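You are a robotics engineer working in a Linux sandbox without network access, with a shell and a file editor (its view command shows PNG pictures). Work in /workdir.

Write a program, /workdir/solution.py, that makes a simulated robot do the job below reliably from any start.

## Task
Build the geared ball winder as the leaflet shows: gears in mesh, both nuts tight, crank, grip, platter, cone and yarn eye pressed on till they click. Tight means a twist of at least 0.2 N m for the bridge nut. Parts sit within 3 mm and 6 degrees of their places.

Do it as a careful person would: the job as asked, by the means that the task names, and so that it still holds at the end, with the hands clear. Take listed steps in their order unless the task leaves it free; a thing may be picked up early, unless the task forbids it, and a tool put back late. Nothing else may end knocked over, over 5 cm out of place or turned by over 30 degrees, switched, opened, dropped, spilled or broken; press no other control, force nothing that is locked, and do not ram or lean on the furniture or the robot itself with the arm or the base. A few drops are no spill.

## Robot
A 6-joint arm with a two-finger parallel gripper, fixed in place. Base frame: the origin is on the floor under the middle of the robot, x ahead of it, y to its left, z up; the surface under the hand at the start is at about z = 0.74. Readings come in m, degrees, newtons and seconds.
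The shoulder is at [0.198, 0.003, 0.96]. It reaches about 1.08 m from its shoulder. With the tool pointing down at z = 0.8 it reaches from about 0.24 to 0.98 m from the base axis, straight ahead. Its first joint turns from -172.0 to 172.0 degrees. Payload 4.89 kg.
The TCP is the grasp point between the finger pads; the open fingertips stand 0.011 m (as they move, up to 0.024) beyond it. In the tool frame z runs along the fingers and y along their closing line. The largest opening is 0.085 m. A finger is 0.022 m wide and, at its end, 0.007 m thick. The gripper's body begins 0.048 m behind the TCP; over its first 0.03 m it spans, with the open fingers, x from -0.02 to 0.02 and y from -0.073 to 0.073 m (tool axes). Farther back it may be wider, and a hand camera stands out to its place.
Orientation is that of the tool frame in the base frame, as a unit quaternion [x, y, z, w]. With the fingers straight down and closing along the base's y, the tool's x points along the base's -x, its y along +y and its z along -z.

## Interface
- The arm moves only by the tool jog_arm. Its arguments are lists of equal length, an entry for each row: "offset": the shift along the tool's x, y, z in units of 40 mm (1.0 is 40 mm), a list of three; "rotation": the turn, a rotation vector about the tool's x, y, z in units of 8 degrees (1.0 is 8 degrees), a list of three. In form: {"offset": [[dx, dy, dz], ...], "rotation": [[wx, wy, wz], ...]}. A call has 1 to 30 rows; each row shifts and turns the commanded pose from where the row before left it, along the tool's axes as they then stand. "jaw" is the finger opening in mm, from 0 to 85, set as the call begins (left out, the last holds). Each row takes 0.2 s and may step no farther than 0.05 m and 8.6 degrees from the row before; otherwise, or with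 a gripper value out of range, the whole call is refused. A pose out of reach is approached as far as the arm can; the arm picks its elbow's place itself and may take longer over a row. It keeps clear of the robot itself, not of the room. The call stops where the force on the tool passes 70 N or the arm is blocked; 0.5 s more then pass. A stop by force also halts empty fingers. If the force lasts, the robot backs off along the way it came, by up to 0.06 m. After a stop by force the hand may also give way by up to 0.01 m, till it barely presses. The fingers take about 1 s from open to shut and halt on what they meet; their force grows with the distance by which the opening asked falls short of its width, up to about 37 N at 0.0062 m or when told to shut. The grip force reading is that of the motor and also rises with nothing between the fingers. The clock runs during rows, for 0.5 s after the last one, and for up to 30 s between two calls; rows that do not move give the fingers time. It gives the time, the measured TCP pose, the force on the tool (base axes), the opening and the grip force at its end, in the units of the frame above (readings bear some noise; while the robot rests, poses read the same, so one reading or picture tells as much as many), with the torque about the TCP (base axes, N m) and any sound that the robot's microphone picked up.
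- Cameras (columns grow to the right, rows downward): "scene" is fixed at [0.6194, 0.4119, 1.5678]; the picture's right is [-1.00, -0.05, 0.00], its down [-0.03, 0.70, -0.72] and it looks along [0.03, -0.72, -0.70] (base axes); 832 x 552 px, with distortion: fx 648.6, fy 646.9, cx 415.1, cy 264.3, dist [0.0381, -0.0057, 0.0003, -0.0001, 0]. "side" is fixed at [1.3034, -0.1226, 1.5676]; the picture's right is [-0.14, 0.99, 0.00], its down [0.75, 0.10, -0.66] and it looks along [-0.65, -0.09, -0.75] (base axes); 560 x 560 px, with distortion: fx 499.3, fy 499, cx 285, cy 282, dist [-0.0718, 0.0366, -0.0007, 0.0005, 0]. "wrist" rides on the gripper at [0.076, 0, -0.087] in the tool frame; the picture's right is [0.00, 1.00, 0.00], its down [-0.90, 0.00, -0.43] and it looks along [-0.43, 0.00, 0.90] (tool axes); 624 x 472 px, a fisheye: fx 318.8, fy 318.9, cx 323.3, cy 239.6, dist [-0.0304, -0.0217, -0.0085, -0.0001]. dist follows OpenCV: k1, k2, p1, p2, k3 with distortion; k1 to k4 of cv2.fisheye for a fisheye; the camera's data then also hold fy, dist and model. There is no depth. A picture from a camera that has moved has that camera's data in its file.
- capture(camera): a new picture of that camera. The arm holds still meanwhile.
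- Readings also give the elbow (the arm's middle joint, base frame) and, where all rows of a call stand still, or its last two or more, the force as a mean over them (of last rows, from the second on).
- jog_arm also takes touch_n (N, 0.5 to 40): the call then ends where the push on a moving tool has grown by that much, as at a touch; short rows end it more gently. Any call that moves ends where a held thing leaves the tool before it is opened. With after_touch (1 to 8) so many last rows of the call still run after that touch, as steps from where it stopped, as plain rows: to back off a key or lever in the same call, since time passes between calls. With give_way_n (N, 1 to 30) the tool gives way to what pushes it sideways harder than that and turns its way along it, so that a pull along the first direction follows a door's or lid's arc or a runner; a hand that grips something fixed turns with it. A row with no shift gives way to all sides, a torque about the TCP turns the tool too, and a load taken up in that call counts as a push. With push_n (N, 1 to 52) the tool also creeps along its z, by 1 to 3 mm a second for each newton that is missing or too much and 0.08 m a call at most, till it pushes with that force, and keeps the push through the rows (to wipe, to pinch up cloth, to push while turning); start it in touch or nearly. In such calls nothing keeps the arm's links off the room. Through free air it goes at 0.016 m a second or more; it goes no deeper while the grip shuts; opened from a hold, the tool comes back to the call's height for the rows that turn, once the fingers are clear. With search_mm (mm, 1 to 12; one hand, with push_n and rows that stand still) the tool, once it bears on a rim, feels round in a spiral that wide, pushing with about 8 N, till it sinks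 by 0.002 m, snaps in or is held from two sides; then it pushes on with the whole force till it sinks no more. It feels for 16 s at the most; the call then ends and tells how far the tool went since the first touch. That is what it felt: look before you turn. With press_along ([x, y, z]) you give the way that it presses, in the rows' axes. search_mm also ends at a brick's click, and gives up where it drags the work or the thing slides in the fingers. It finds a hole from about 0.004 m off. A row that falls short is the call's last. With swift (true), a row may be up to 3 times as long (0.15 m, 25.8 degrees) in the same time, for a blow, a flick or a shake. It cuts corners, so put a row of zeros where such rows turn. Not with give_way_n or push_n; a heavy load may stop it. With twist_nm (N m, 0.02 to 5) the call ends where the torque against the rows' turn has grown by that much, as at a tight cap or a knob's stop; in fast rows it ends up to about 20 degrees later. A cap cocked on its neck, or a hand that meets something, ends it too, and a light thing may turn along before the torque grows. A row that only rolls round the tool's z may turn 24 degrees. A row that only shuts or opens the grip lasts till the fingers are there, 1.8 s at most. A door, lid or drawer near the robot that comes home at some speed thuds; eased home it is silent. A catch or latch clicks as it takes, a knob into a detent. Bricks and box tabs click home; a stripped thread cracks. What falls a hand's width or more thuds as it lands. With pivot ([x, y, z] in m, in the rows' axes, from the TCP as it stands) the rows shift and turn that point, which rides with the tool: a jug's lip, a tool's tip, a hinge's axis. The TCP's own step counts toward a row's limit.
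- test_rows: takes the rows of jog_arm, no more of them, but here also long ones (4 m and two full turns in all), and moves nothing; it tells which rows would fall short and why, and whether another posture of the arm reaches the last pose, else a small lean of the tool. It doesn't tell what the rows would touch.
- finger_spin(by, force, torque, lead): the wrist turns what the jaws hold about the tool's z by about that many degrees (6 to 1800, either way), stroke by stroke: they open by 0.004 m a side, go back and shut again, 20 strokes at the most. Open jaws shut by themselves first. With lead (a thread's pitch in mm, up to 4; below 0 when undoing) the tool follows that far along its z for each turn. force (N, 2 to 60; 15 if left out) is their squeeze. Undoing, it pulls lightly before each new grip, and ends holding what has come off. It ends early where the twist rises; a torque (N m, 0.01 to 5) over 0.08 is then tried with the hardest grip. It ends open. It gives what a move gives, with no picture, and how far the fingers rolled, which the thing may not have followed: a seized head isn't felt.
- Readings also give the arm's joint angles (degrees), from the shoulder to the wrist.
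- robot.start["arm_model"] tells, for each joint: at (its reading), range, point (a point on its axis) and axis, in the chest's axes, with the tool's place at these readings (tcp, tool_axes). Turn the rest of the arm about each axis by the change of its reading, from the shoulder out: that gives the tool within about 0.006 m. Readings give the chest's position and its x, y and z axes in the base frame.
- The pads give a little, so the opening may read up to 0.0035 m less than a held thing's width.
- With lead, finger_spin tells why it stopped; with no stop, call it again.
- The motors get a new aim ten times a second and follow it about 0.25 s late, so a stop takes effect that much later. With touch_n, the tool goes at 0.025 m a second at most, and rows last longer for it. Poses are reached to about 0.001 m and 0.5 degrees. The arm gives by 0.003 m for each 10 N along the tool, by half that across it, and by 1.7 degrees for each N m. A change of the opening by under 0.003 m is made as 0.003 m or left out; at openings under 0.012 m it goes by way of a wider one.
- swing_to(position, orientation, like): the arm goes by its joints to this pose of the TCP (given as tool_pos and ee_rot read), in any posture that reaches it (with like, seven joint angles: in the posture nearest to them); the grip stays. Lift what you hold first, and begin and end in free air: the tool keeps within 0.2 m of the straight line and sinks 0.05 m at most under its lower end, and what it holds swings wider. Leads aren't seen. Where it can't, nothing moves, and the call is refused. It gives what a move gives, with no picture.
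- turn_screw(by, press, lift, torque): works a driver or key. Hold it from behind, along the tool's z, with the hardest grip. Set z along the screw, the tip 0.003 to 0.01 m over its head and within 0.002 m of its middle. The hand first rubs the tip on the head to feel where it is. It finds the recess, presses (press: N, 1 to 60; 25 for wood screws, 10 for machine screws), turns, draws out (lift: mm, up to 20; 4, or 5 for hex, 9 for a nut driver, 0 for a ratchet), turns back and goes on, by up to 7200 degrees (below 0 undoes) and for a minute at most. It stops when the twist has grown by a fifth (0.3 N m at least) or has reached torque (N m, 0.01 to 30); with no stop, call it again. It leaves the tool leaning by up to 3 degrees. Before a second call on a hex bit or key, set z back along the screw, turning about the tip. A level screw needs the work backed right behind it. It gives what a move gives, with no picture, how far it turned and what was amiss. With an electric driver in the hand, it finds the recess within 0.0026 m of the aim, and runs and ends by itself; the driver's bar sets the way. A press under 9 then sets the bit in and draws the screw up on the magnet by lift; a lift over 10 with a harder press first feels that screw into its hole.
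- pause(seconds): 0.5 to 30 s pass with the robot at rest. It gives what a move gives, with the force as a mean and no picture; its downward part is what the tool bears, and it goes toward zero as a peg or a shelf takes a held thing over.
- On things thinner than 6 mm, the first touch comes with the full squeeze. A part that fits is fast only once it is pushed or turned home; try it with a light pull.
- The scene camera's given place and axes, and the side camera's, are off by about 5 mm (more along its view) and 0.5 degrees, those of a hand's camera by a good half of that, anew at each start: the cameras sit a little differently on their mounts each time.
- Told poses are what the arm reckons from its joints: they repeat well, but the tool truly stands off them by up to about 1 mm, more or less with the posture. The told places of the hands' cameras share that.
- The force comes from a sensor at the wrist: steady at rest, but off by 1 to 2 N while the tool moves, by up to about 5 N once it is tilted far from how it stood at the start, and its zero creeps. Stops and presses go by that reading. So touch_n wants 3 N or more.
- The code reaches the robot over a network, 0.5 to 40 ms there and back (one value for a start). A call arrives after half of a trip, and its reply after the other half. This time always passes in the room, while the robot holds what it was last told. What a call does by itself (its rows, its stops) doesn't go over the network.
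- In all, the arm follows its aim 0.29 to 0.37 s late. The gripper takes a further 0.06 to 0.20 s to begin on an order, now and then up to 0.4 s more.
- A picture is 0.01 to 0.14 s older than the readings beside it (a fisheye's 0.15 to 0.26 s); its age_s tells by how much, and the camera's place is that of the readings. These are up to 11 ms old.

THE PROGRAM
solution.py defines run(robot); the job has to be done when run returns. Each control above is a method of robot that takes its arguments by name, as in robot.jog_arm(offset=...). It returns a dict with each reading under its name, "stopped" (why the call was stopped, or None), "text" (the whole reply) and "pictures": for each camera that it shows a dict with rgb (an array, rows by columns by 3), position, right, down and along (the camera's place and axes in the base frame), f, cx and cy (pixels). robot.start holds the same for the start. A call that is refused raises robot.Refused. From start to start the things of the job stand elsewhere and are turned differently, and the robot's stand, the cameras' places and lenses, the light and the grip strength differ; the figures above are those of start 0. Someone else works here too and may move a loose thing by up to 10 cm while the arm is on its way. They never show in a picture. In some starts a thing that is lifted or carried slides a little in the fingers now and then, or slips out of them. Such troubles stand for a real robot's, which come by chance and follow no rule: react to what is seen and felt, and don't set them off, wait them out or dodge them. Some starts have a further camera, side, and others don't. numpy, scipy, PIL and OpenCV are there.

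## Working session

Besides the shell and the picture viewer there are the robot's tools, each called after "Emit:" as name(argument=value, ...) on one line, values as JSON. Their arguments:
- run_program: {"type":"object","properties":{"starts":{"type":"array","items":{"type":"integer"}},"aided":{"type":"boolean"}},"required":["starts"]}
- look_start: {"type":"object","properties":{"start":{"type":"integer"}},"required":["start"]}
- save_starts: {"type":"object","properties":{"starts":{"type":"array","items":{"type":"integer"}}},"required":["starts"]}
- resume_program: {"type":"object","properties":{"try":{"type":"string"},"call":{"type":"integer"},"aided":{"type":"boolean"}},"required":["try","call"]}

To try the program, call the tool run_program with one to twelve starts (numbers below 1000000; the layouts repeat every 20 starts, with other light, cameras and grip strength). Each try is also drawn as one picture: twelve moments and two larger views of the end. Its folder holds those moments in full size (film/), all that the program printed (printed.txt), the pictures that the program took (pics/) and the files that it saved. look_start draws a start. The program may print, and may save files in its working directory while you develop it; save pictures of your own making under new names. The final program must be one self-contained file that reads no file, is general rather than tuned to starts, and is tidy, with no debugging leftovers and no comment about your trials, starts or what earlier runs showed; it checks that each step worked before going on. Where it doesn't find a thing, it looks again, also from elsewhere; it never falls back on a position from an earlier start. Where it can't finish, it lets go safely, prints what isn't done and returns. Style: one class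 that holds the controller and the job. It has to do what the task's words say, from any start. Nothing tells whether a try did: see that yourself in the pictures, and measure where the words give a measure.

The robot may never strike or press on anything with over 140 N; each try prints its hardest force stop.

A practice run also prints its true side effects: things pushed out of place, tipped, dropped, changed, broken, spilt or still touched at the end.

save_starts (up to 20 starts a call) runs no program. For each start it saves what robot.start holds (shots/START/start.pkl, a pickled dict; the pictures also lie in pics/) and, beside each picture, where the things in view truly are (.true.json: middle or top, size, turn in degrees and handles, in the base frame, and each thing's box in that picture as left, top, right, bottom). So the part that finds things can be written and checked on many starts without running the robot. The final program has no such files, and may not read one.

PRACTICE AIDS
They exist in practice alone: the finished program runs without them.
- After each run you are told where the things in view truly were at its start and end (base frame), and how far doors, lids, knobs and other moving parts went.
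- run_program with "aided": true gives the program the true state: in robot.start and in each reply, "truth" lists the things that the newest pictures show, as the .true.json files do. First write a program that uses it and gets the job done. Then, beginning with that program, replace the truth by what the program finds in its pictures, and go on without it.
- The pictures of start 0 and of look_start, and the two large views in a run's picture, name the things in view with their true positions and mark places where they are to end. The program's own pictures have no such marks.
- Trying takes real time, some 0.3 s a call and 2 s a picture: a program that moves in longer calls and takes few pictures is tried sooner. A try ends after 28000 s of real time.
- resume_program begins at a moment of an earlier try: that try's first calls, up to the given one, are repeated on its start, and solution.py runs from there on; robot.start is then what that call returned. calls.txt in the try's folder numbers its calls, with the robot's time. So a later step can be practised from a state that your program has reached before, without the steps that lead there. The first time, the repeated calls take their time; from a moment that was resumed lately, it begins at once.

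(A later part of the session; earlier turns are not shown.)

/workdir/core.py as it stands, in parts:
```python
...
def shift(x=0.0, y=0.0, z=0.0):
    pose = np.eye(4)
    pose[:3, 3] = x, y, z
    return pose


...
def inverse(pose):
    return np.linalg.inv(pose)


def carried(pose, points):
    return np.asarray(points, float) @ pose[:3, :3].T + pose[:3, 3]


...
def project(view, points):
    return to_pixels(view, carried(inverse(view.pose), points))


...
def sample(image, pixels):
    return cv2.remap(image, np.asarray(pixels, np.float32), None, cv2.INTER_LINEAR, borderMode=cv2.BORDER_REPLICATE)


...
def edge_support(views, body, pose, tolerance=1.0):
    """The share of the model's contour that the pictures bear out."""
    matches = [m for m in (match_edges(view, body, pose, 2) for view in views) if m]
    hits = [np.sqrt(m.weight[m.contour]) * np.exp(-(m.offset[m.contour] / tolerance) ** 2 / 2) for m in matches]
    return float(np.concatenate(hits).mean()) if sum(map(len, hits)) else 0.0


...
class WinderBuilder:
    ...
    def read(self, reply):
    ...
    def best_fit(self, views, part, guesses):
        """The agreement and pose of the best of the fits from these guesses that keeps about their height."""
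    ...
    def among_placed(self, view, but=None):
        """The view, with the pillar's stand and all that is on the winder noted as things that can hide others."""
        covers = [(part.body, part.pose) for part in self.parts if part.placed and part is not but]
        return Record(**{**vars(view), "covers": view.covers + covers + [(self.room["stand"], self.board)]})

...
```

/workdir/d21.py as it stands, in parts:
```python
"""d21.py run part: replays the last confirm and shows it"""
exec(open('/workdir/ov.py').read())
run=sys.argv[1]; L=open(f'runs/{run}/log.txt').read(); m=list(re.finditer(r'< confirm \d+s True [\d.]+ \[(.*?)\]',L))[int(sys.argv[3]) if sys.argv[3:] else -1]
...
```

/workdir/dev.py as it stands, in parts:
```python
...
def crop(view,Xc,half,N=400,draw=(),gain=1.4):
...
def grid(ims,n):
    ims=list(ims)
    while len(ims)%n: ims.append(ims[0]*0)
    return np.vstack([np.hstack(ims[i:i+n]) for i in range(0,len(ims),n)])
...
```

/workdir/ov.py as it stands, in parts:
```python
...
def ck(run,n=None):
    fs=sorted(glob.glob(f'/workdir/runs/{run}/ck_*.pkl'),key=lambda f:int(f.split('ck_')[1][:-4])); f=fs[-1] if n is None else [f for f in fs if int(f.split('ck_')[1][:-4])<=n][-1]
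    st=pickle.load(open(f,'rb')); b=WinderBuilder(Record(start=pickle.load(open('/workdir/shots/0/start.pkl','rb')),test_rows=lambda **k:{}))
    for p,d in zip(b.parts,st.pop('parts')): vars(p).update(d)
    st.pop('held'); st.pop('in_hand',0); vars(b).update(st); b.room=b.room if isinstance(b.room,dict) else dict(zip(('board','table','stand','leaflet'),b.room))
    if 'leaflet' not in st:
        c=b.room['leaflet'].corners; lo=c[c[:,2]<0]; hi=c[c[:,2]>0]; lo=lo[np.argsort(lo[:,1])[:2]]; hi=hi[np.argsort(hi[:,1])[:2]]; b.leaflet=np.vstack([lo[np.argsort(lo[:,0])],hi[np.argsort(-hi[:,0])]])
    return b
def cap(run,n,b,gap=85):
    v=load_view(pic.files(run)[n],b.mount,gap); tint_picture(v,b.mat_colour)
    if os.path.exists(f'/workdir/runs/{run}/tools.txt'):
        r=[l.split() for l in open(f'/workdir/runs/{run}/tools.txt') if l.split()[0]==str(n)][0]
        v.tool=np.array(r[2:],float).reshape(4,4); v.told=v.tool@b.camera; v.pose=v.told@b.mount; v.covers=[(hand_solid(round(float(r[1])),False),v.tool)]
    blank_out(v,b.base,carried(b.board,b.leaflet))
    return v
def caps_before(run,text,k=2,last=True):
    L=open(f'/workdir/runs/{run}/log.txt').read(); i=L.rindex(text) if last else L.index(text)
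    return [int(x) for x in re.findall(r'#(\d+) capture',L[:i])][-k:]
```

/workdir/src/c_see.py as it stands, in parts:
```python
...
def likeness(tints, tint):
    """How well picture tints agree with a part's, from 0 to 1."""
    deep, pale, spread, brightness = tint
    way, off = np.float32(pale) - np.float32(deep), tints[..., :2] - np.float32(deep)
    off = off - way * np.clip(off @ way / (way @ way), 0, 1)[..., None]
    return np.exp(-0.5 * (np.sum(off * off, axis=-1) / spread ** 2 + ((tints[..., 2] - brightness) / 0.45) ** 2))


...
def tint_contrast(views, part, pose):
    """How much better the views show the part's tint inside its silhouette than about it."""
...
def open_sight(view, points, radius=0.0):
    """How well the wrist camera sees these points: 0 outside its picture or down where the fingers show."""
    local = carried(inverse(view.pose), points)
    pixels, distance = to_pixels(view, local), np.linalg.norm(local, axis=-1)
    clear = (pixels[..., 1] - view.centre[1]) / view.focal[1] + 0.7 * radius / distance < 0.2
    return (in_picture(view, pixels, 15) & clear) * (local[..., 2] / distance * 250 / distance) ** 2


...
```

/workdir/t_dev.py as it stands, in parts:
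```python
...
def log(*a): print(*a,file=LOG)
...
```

View /workdir/v/a.png

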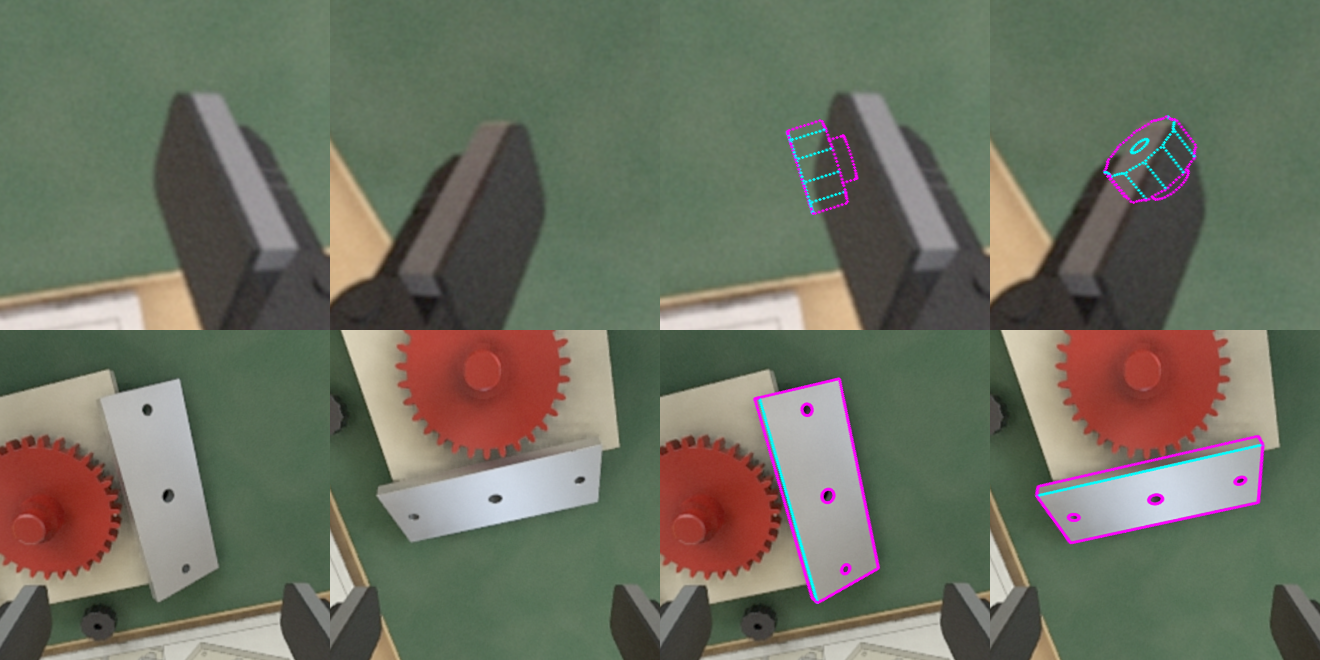

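```bash
cd /workdir && export OMP_NUM_THREADS=1 && grep -A400 "DROP pillar" runs/028_start2/log.txt | grep "^<\|DROP" | cut -c1-130 | head -8; cat > d22.py <<'E'
exec(open('/workdir/ov.py').read())
run='028_start2'; L=open(f'runs/{run}/log.txt').read(); i=L.index('DROP pillar'); cs=[int(x) for x in re.findall(r'#(\d+) capture',L[i:])]; b=ck(run,cs[0]); p=b.named['pillar']
true=shift(427,-656,748); V=[b.among_placed(cap(run,n,b)) for n in cs[:30]]; V.sort(key=lambda v:-open_sight(v,true[:3,3]+(0,0,40))); V=V[:4]
def lk(v):
    w=Record(**vars(v)); w.rgb=np.dstack([likeness(v.tints,p.tint)*255]*3); return w
cv2.imwrite('v/a.png',grid([crop(v,true[:3,3]+(0,0,40),70,300,[]) for v in V]+[crop(lk(v),true[:3,3]+(0,0,40),70,300,[]) for v in V],4))
s,q=b.best_fit(V[:2],p,[true]); print(s,(inverse(b.base)@q)[:3,3],[edge_support([v],p.body,q) for v in V],tint_contrast(V,p,q))
for v in V: print(sample(v.tints,project(v,carried(q,[(0,0,z) for z in (10,30,50,70,85)]))[None])[0].round(2).tolist())
E
python3 d22.py | cut -c1-400
```

```text
!! DROP pillar at [208. -11.  32.]
< hover RAISED RuntimeError('the arm was stopped on its way (left (forced))') []
< recover 1s  
< spot 14s 0.53 0.39 0.17 0.17 [146.9  121.2   -3.11] tilt77.6 yaw143.3 
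< confirm 19s True 0.51 [146.9  121.2   -3.11] tilt77.6 yaw143.3 TRUE-belief [-187.4  -41.2   14.6] tilt0 yaw16 z[0.748, 0.833] 
< locate 19s  
< righting 5s 28 leans 45 33 cost 5.0 [200.14   0.22 -21.  ] tilt0.0 yaw75.2 
< close_on RAISED RuntimeError('the pillar is not where it was') ['0.23']
0.33399254 [266.76  12.44 -22.52] [0.4111752468917862, 0.80613395742338, 0.3954431555309921, 0.4342453859787237] 0.99232215
[[0.11999999731779099, 0.07999999821186066, -0.20000000298023224], [0.10000000149011612, 0.10000000149011612, -0.1599999964237213], [0.11999999731779099, 0.14000000059604645, -0.18000000715255737], [0.23000000417232513, 0.07999999821186066, -0.25], [0.36000001430511475, 0.12999999523162842, 0.36000001430511475]]
[[0.10999999940395355, 0.15000000596046448, -0.03999999910593033], [0.10999999940395355, 0.14000000059604645, -0.029999999329447746], [0.23999999463558197, 0.3400000035762787, 0.8999999761581421], [0.25, 0.30000001192092896, 0.7799999713897705], [0.3799999952316284, 0.14000000059604645, 0.5]]
[[0.09000000357627869, 0.10000000149011612, -0.2800000011920929], [0.07999999821186066, 0.10999999940395355, -0.20999999344348907], [0.07999999821186066, 0.10000000149011612, -0.15000000596046448], [0.3100000023841858, 0.20000000298023224, 0.46000000834465027], [0.33000001311302185, 0.2199999988079071, 0.9800000190734863]]
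[[0.09000000357627869, 0.009999999776482582, -0.27000001072883606], [0.07000000029802322, 0.029999999329447746, -0.23999999463558197], [0.10999999940395355, 0.03999999910593033, -0.28999999165534973], [0.25, 0.03999999910593033, -0.3400000035762787], [0.3199999928474426, 0.20999999344348907, 1.090000033378601]]
```

View /workdir/v/a.png

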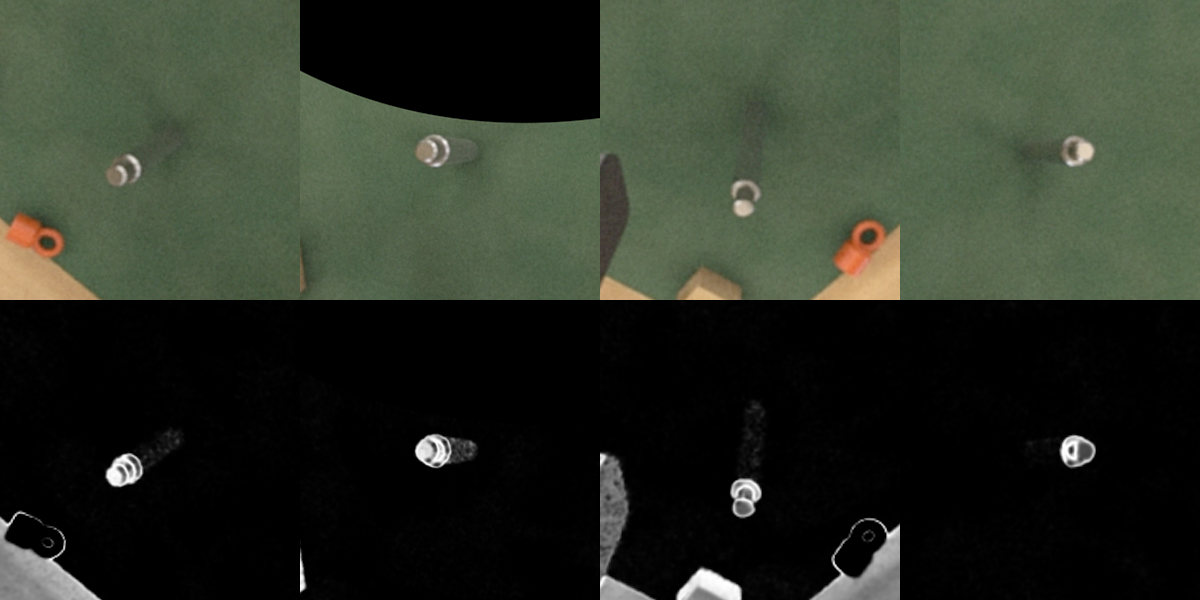

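```bash
cd /workdir && ls && wc -l src/*.py && cat src/a_geom.py src/b_kit.py
```

```text
__pycache__
build.sh
core.py
d1.py
d10.py
d11.py
d12.py
d13.py
d14.py
d15.py
d16.py
d17.py
d18.py
d19.py
d2.py
d20.py
d21.py
d22.py
d3.py
d4.py
d5.py
d6.py
d7.py
d8.py
d9.py
det.pkl
dev.py
dr.sh
drop.txt
ed.py
ev.sh
h1.py
lg.sh
lib.py
m1.py
m2.py
m3.py
mount15.pkl
mount15b.pkl
ov.py
pic.py
pics
resume.txt
runs
s.sh
shots
sl.py
solution.py
src
src_bak1
src_bak2
src_bak3
start0
t_dev.py
t_survey.py
v
x1.py
x2.py
x3.py
x4.py
x5.py
x6.py
x7.py
x8.py
  297 src/a_geom.py
  138 src/b_kit.py
  218 src/c_see.py
  339 src/d_arm.py
  182 src/e_find.py
  108 src/f_grasp.py
  158 src/g_place.py
  117 src/h_turn.py
  131 src/i_job.py
    4 src/z_run.py
 1692 total
"""Builds the geared ball winder from the parts on the kit board.

Parts are found in the pictures by matching solid models of them. Lengths are in millimetres and
angles in degrees; a pose is a 4 x 4 matrix in the robot's base frame unless its name says otherwise.
"""
import itertools
from functools import lru_cache
from operator import itemgetter
from types import SimpleNamespace as Record

import cv2
import numpy as np
from scipy.spatial import ConvexHull
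from scipy.spatial.transform import Rotation

X, Y, Z = np.eye(3)
first_of = itemgetter(0)


# ---------------------------------------------------------------- poses

def unit(v):
    v = np.asarray(v, float)
    return v / (np.linalg.norm(v, axis=-1, keepdims=True) + 1e-12)


def shift(x=0.0, y=0.0, z=0.0):
    pose = np.eye(4)
    pose[:3, 3] = x, y, z
    return pose


def turn(axis, angle=1.0):
    pose = np.eye(4)
    pose[:3, :3] = Rotation.from_rotvec(np.multiply(axis, angle), degrees=True).as_matrix()
    return pose


def frame(origin, z_axis, x_hint):
    z_axis = unit(z_axis)
    y_axis = unit(np.cross(z_axis, x_hint))
    pose = shift(*origin)
    pose[:3, :3] = np.column_stack([np.cross(y_axis, z_axis), y_axis, z_axis])
    return pose


def inverse(pose):
    return np.linalg.inv(pose)


def carried(pose, points):
    return np.asarray(points, float) @ pose[:3, :3].T + pose[:3, 3]


def nudged(pose, step):
    """The pose shifted by step[:3] and turned by step[3:], both along its own axes."""
    return pose @ shift(*step[:3]) @ turn(step[3:])


def difference(a, b):
    """The step that nudges pose a into pose b."""
    step = inverse(a) @ b
    return np.r_[step[:3, 3], Rotation.from_matrix(step[:3, :3]).as_rotvec(degrees=True)]


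def heading(v):
    return float(np.degrees(np.arctan2(v[1], v[0])))


def level(angle):
    return turn(Z, angle)[:3, 0]


def wrapped(angle, period=360.0):
    return (angle + period / 2) % period - period / 2


def angle_between(a, b):
    return float(np.degrees(np.arccos(np.clip(unit(a) @ unit(b), -1, 1))))


def length(v):
    return float(np.linalg.norm(v))


# ---------------------------------------------------------------- solids

def lathe(*profile, at=(0, 0), sides=40):
    """Corner points of a convex turned piece; the profile lists (radius, height)."""
    a = np.arange(sides) * 2 * np.pi / sides
    return np.vstack([np.c_[at[0] + r * np.cos(a), at[1] + r * np.sin(a), np.full(sides, z)] for r, z in profile])


def peg(radius, low, high, bevel=0.0, at=(0, 0)):
    return lathe((radius, low), (radius, high - bevel), (radius - bevel, high), at=at)


def block(xs, ys, zs):
    return np.array(list(itertools.product(xs, ys, zs)), float)


def around(piece, count):
    return [carried(turn(Z, 360 * k / count), piece) for k in range(count)]


def solid(pieces, holes=(), spacing=1.2):
    """A union of convex pieces with points along its edges. A hole is (x, y, z, radius, +1 or -1 for its face)."""
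    hulls = [ConvexHull(piece) for piece in pieces]
    planes = [np.unique(hull.equations.round(5), axis=0) for hull in hulls]
    body = Record(pieces=[hull.points[hull.vertices] for hull in hulls], planes=np.vstack(planes),
                  starts=np.cumsum([0] + [len(p) for p in planes[:-1]]))
    edges = []
    for index, hull in enumerate(hulls):
        face, corner = np.nonzero(hull.neighbors > np.arange(len(hull.neighbors))[:, None])
        n1, n2 = hull.equations[face, :3], hull.equations[hull.neighbors[face, corner], :3]
        a, b = (hull.points[hull.simplices[face, (corner + k) % 3]] for k in (1, 2))
        bend = np.sum(n1 * n2, axis=1)
        counts = np.maximum(1, np.rint(np.linalg.norm(b - a, axis=1) / spacing)).astype(int) * (bend < 0.99999)
        i = np.repeat(np.arange(len(a)), counts)
        share = (np.arange(len(i)) - (np.cumsum(counts) - counts)[i] + 0.5) / counts[i]
        points = a[i] + (b - a)[i] * share[:, None]
        exposed = np.all(np.delete(piece_distances(body, points), index, axis=1) > 0.1, axis=1)
        edges.append(np.c_[points, unit(b - a)[i], n1[i], n2[i], bend[i] < 0.6][exposed])
    for x, y, z, radius, side in holes:
        radial = lathe((1, 0), sides=int(9 * radius / spacing))
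        normal = np.tile(side * Z, (len(radial), 1))
        edges.append(np.c_[radius * radial + (x, y, z), np.cross(Z, radial), normal, normal, np.ones(len(radial))])
    edges = np.random.default_rng(0).permutation(np.vstack(edges))
    body.points, body.tangents, body.left, body.right = np.split(edges[:, :12], 4, axis=1)
    body.sharp = edges[:, 12] > 0
    body.corners = np.vstack(body.pieces)
    body.probes = np.vstack([body.corners[::1 + len(body.corners) // 300], body.points[:250]])
    body.middle = (body.corners.min(axis=0) + body.corners.max(axis=0)) / 2
    body.radius = np.linalg.norm(body.corners - body.middle, axis=1).max()
    return body


def piece_distances(body, points):
    """How far each point lies outside each piece (a lower bound; negative inside)."""
    return np.maximum.reduceat(points @ body.planes[:, :3].T + body.planes[:, 3], body.starts, axis=1)


def distance_between(body, pose, other, other_pose, far):
    """About how far two bodies are apart, up to far; negative if they overlap."""
    relative = inverse(other_pose) @ pose
    if piece_distances(other, carried(relative, [body.middle])).min() > body.radius + far:
        return far
    inward = piece_distances(body, carried(inverse(relative), [other.middle])).min()
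    if inward > other.radius + far:
        return far
    return min(far, piece_distances(other, carried(relative, body.probes)).min(),
               piece_distances(body, carried(inverse(relative), other.probes)).min())


def lowest(body, pose):
    return carried(pose, body.corners)[:, 2].min()


def hidden(body, points, eye):
    """Which points the body hides from the eye, all in the body's frame."""
    near = points @ body.planes[:, :3].T + body.planes[:, 3] + 0.08
    far = body.planes[:, :3] @ eye + body.planes[:, 3]
    crossing = near / np.where(near == far, 1e-9, near - far)
    enter = np.where(near > 0, np.where(far < 0, crossing, 2.0), 0.0)
    leave = np.where((near <= 0) & (far > 0), crossing, 1.0)
    return np.any(np.maximum.reduceat(enter, body.starts, axis=1) < np.minimum.reduceat(leave, body.starts, axis=1),
                  axis=1)


def visible_edges(body, eye, limit):
    """Edge points that the eye sees, their tangents, and whether they lie on a contour or a hole's rim."""
    sight = unit(eye - body.points)
    left, right = np.sum(body.left * sight, axis=1), np.sum(body.right * sight, axis=1)
    contour = (left * right < 0) | ((left == right) & (left > 0.4))
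    chosen = np.flatnonzero(contour | (body.sharp & (np.maximum(left, right) > 0.15)))[:2 * limit]
    chosen = chosen[~hidden(body, body.points[chosen], eye)][:limit]
    return body.points[chosen], body.tangents[chosen], contour[chosen]


# ---------------------------------------------------------------- cameras

def make_view(picture):
    axes = np.column_stack([picture["right"], picture["down"], picture["along"]])
    pose = shift(*np.multiply(picture["position"], 1000))
    pose[:3, :3] = Rotation.from_matrix(axes).as_matrix()
    return Record(rgb=np.asarray(picture["rgb"], np.float32), pose=pose, fisheye=picture.get("model") == "fisheye",
                  focal=np.array([picture["f"], picture.get("fy", picture["f"])]),
                  centre=np.array([picture["cx"], picture["cy"]]), dist=np.asarray(picture.get("dist", np.zeros(5))),
                  covers=[])


def to_pixels(view, local):
    """Pixels of points given in the camera's frame."""
    xy, depth, k = local[..., :2], local[..., 2:], view.dist
    if view.fisheye:
        radius = np.linalg.norm(xy, axis=-1, keepdims=True) + 1e-9
        theta = np.arctan2(radius, depth)
        t = np.minimum(theta, 1.25) ** 2
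        xy = xy / radius * theta * (1 + t * (k[0] + t * (k[1] + t * (k[2] + t * k[3]))))
    else:
        xy = xy / np.maximum(depth, 1.0)
        t = np.minimum(np.sum(xy * xy, axis=-1, keepdims=True), 1.0)
        xy = xy * (1 + t * (k[0] + t * (k[1] + t * k[4])))
    return xy * view.focal + view.centre


def project(view, points):
    return to_pixels(view, carried(inverse(view.pose), points))


def in_picture(view, pixels, margin=4):
    inside = np.all((pixels > margin) & (pixels < np.array(view.rgb.shape[1::-1]) - 1 - margin), axis=-1)
    if view.fisheye:
        inside &= np.linalg.norm((pixels - view.centre) / view.focal, axis=-1) < 1.0
    return inside


def sample(image, pixels):
    return cv2.remap(image, np.asarray(pixels, np.float32), None, cv2.INTER_LINEAR, borderMode=cv2.BORDER_REPLICATE)


# ---------------------------------------------------------------- fitting models to edges

def match_edges(view, body, pose, reach, limit=350):
    """Pairs the body's visible edge points with picture edges up to reach pixels across them."""
    local = inverse(view.pose) @ pose
    points, tangents, contour = visible_edges(body, inverse(local)[:3, 3], limit)
    pixels = to_pixels(view, carried(local, points))
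    along = to_pixels(view, carried(local, points + 0.1 * tangents)) - pixels
    keep = in_picture(view, pixels)
    for cover, cover_pose in view.covers:
        into = inverse(cover_pose)
        keep &= ~hidden(cover, carried(into @ pose, points), carried(into, view.pose[:3, 3]))
    if keep.sum() < 8:
        return None
    points, pixels, along, contour = points[keep], pixels[keep], unit(along[keep]), contour[keep]
    across = along[:, ::-1] * (1, -1)
    steps = np.arange(-reach - 1.5, reach + 1.6, 0.5)
    line = pixels[:, None] + steps[:, None] * across[:, None]
    profile = sum(sample(view.rgb, line + k * along[:, None]) for k in (-1, 0, 1)) / 3
    slope = np.linalg.norm(profile[:, 3:] - profile[:, :-3], axis=2)
    before, here, after = slope[:, :-2], slope[:, 1:-1], slope[:, 2:]
    places = (steps[3:] + steps[:-3])[1:-1] / 2
    merit = np.sqrt(np.minimum(here, 50)) * np.exp(-(places / reach) ** 2) * ((here >= before) & (here > after))
    best = np.arange(len(points)), merit.argmax(axis=1)
    offset = places[best[1]] + np.clip(0.25 * (after - before) / (2 * here - before - after + 1e-6), -0.25, 0.25)[best]
    target = pixels + offset[:, None] * across
    ends = sample(view.rgb, target[:, None] + np.array([-1.5, 1.5])[:, None] * along[:, None])
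    askew = np.linalg.norm(ends[:, 0] - ends[:, 1], axis=1) / 2
    weight = np.clip((here[best] - 2.5 - askew) / (3 + 0.05 * ends.mean(axis=(1, 2))), 0, 1) * (merit[best] > 0)
    weight *= np.clip(2.5 - 4 * askew / (here[best] + 1), 0, 1)
    return Record(points=points, across=across, target=target, offset=offset, weight=weight, contour=contour)


def edge_rows(view, match, pose_of, size):
    """Misfit across the matched edges and its slopes for a camera-frame pose that depends on size numbers."""
    def misfit(step):
        return np.sum((match.target - to_pixels(view, carried(pose_of(step), match.points))) * match.across, axis=1)
    base = misfit(np.zeros(size))
    return base, np.column_stack([(base - misfit(0.01 * e)) / 0.01 for e in np.eye(size)])


def robust_step(rows, scale, pull, spread):
    """A reweighted least-squares step from (misfit, slopes, weight) rows and a prior that pulls with that spread."""
    misfit, slopes, weight = (np.concatenate(column) for column in zip(*rows))
    prior = 1 / np.square(spread)
    step = np.zeros(len(prior))
    for _ in range(4):
        w = weight / (1 + ((misfit - slopes @ step) / scale) ** 2) / (2 * scale) ** 2
        step = np.linalg.solve((slopes.T * w) @ slopes + np.diag(prior), slopes.T @ (w * misfit) + prior * pull)
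    return step


def fit_pose(views, body, guess, spread, pivot=None, reaches=(6, 4, 3, 2, 2)):
    """Shifts and turns the guess about the pivot (the body's middle, if none is given) till the model's edges lie on
    the pictures' edges. The spread tells how far it may be off in each of its six ways."""
    if pivot is None:
        pivot = shift(*carried(guess, body.middle))
    rest, total = inverse(pivot) @ guess, np.zeros(6)
    for reach in reaches:
        rows = []
        for view in views:
            match = match_edges(view, body, nudged(pivot, total) @ rest, reach)
            if match:
                seen = inverse(view.pose) @ pivot
                rows.append((*edge_rows(view, match, lambda s: nudged(seen, total + s) @ rest, 6), match.weight))
        if rows:
            total = total + robust_step(rows, reach / 4, -total, np.add(spread, 1e-4))
    return nudged(pivot, total) @ rest


def edge_support(views, body, pose, tolerance=1.0):
    """The share of the model's contour that the pictures bear out."""
    matches = [m for m in (match_edges(view, body, pose, 2) for view in views) if m]
    hits = [np.sqrt(m.weight[m.contour]) * np.exp(-(m.offset[m.contour] / tolerance) ** 2 / 2) for m in matches]
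    return float(np.concatenate(hits).mean()) if sum(map(len, hits)) else 0.0


# ---------------------------------------------------------------- the hand and the kit

CAMERA = shift(76, 0, -87) @ turn(Y, -25.5)
MAT, TABLE = -21.0, -29.0                      # heights from the top of the winder's base
LARGE_PIN, MIDDLE_PIN, SMALL_PIN = (-59.8, 0), (9.85, 0), (52.45, 0)
STUDS = (9.85, 56), (9.85, -56)
PILLAR_HOLE = 103, -54
PILLAR_STAND = 400, 65, MAT + 2
CRANK_PIN = 52, 0
CONE_LEAN = shift(z=21.4) @ turn(Y, 11)
WASHER = 1.8
SLACK = {"loose": 2.0, "press": 3.0, "thread": 7.5}     # how far over its seat a part may stop that is not fast yet
SEEN = 0.5                                     # the agreement from which a part counts as seen

# Each part's colour as logarithms against the mat's: its hue (red and blue against green) in the shade and in glare,
# how far the hue may stray, and its brightness.
TINTS = {
    "large gear": ((1.65, 0.05), (0.85, 0.2), 0.15, 0.1),
    "small gear": ((-0.25, 0.85), (0.12, 0.58), 0.12, 0.15),
    "middle gear": ((0.6, -1.9), (0.45, -0.35), 0.13, 0.43),
    "spacer": ((0.31, 0.2), (0.24, 0.24), 0.08, 0.93),
    "bridge": ((0.31, 0.2), (0.24, 0.24), 0.09, 1.0),
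    "nut": ((0.25, 0.15), (0.35, 0.25), 0.11, -0.3),
    "platter": ((-0.35, 0.13), (-0.08, 0.14), 0.07, 0.33),
    "crank": ((0.25, 0.29), (0.3, 0.27), 0.08, 0.25),
    "cone": ((0.33, 0.2), (0.26, 0.25), 0.08, 1.07),
    "grip": ((0.7, -0.32), (0.6, -0.17), 0.055, 0.5),
    "pillar": ((0.5, -0.1), (0.26, 0.25), 0.09, 0.25),
    "eye": ((1.2, -0.65), (0.88, -0.02), 0.15, 0.27),
    "base": ((0.35, 0.14), (0.34, 0.11), 0.03, 0.8),
    "mat or table": ((0, 0), (0.5, -0.07), 0.08, 0.3),
}


def tip_reach(gap):
    """How far the fingertips stand beyond the TCP at this opening."""
    return np.sqrt(57.5 ** 2 - (gap / 2 - 5.5) ** 2) - 32.8


@lru_cache(maxsize=None)
def hand_solid(gap, camera=True):
    tip, side = tip_reach(gap), gap / 2
    finger = [block((-11, 11), (side, side + 7.5), (tip - 38, tip)),
              np.vstack([block((-8, 8), (side + 7, side + 10), (tip - 14,)),
                         block((-9, 9), (side + 1, side + 16), (tip - 38, tip - 50))]),
              np.vstack([block((-19.5, 19.5), (side + 2, side + 27), (tip - 41, tip - 50)),
                         block((-19.5, 19.5), (8, min(73, side + 52)), (-62, -88))])]
    body = [block((-20, 20), (-40, 40), (-48, -80)), lathe((40, -76), (40, -200), sides=12),
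            block((-58, -30), (-17, 17), (-72, -118))]
    if camera:
        body += [block((30, 85), (-10, 10), (-100, -125)), carried(CAMERA, block((-15, 15), (-15, 15), (-32, 2)))]
    return solid(finger + [carried(turn(Z, 180), piece) for piece in finger] + body, spacing=6)


def pinch(body, tips):
    """What the pads meet on a body, with the middle of the fingertips at this pose in its frame: the width, its
    middle, and how far inside their edges the pads touch (0 unless they touch opposite each other)."""
    x, y, z = carried(inverse(tips), body.points).T
    inside = np.minimum(11 - np.abs(x), -z)
    x, y, inside = x[inside > -1.5], y[inside > -1.5], inside[inside > -1.5]
    if not len(y):
        return 0.0, 0.0, 0.0
    one, other, width = y < y.min() + 0.5, y > y.max() - 0.5, np.ptp(y)
    opposite = max(x[one].min() - x[other].max(), x[other].min() - x[one].max()) < 0.08 * width
    return width, y.min() + width / 2, opposite * min(inside[one].max(), inside[other].max())


def base_solid():
    pieces = [block((-120, 120), (-72, 72), (MAT + 2, 0))]
    for place, height in (LARGE_PIN, 32), (MIDDLE_PIN, 22.5), (SMALL_PIN, 32):
        pieces += [peg(10.1, 0, WASHER, at=place), peg(4, WASHER, height, 1, at=place)]
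    pieces += [lathe((3, 0), (3, 36), (1.8, 39), at=place) for place in STUDS]
    return solid(pieces, [(*PILLAR_HOLE, 0, 6.25, 1)], spacing=2)


def leaflet_corners(margin):
    """The corners of the leaflet's face and of its stand's back, about where they are in the base's frame; farther
    out by the margin."""
    side = 205 + margin
    return np.array([(x, y, z) for foot, top in ((157 - margin, 311 - margin), (340 + margin, 340 + margin))
                     for x, y, z in ((-side, foot, TABLE), (side, foot, TABLE), (side, top, 237), (-side, top, 237))])


def surroundings():
    """The kit board, the table, the pillar's stand and the room that the leaflet may take, in the base's frame."""
    return {"board": solid([block((-440, 440), (-220, 130), (TABLE - 40, MAT))], spacing=40),
            "table": solid([block((-900, 900), (-400, 600), (TABLE - 40, TABLE))], spacing=400),
            "stand": solid([block((-16, 16), (-16, 16), (0, 16)) + PILLAR_STAND], spacing=3),
            "leaflet": solid([leaflet_corners(50) + (0, 20, 0)], spacing=20)}


def gear_pieces(teeth):
    pitch = 1.5 * teeth
    tooth = np.vstack([block((pitch + r,), (-w, w), (0, 12)) for r, w in ((-4.1, 2.05), (0, 1.85), (2.3, 0.8))])
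    return [lathe((pitch - 3.6, 0), (pitch - 3.6, 12), sides=60)] + around(tooth, teeth)


def nut_solid():
    flutes = [carried(turn(Z, a), lathe((13.7, 5), (13.7, 16), sides=6)) for a in (0, 30)]
    holes = (0, 0, 16, 3.1, 1), (0, 0, 0, 3.1, -1)
    return solid([lathe((12.8, 5), (12.8, 16), sides=24), *flutes, peg(7, 0, 5)], holes)


def crank_solid():
    arm = np.vstack([block((0,), (-8.5, 8.5), (0, 10)), peg(8.5, 0, 10, at=CRANK_PIN)])
    return solid([peg(15, 0, 16, 1.7), arm, peg(3.9, 10, 26, 1, at=CRANK_PIN)], [(0, 0, 0, 8.2, -1)])


def cone_solid():
    return solid([peg(23, 0, 24.3, 3), carried(CONE_LEAN, lathe((20.1, 0), (16.6, 55.2))),
                  carried(CONE_LEAN, lathe((16.6, 55.2), (17.6, 60.2), (15.2, 63.8)))], [(0, 0, 0, 13.3, -1)])


def eye_solid():
    link = np.vstack([carried(turn(Y, a) @ shift(7.9), lathe((2.05, 0), sides=12)) for a in (0, 22.5)])
    ring = [carried(shift(z=24.1) @ turn(Y, 22.5 * k), link) for k in range(16)]
    return solid([peg(9, 0, 14.2)] + ring, [(0, 0, 0, 4.2, -1)])


def kit_solids():
    bore = [(0, 0, 0, 4.4, -1)]
    bridge_holes = [(0, y, z, r, side) for y, r in ((-56, 3.4), (0, 4.5), (56, 3.4)) for z, side in ((0, -1), (8, 1))]
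    return {
        "large gear": solid(gear_pieces(30) + [peg(13, 12, 26), peg(8, 26, 36, 0.7)], bore),
        "small gear": solid(gear_pieces(12) + [peg(11, 12, 26), peg(6.5, 26, 36, 0.7)], bore),
        "middle gear": solid(gear_pieces(16), bore + [(0, 0, 12, 4.4, 1)]),
        "spacer": solid([peg(9, 0, 14.6)], [(0, 0, 0, 3.3, -1), (0, 0, 14.6, 3.3, 1)]),
        "bridge": solid([block((-27, 27), (-69, 69), (0, 8))], bridge_holes),
        "nut": nut_solid(),
        "platter": solid([lathe((40, 0), (40, 5), sides=60), peg(13, 5, 21, 0.7)], [(0, 0, 0, 6.7, -1)]),
        "crank": crank_solid(),
        "cone": cone_solid(),
        "grip": solid([lathe((9.5, 0), (13.1, 28), (11, 35), (6, 38))], [(0, 0, 0, 4.2, -1)]),
        "pillar": solid([peg(6, 0, 75), peg(4, 75, 85, 1)]),
        "eye": eye_solid(),
    }
```

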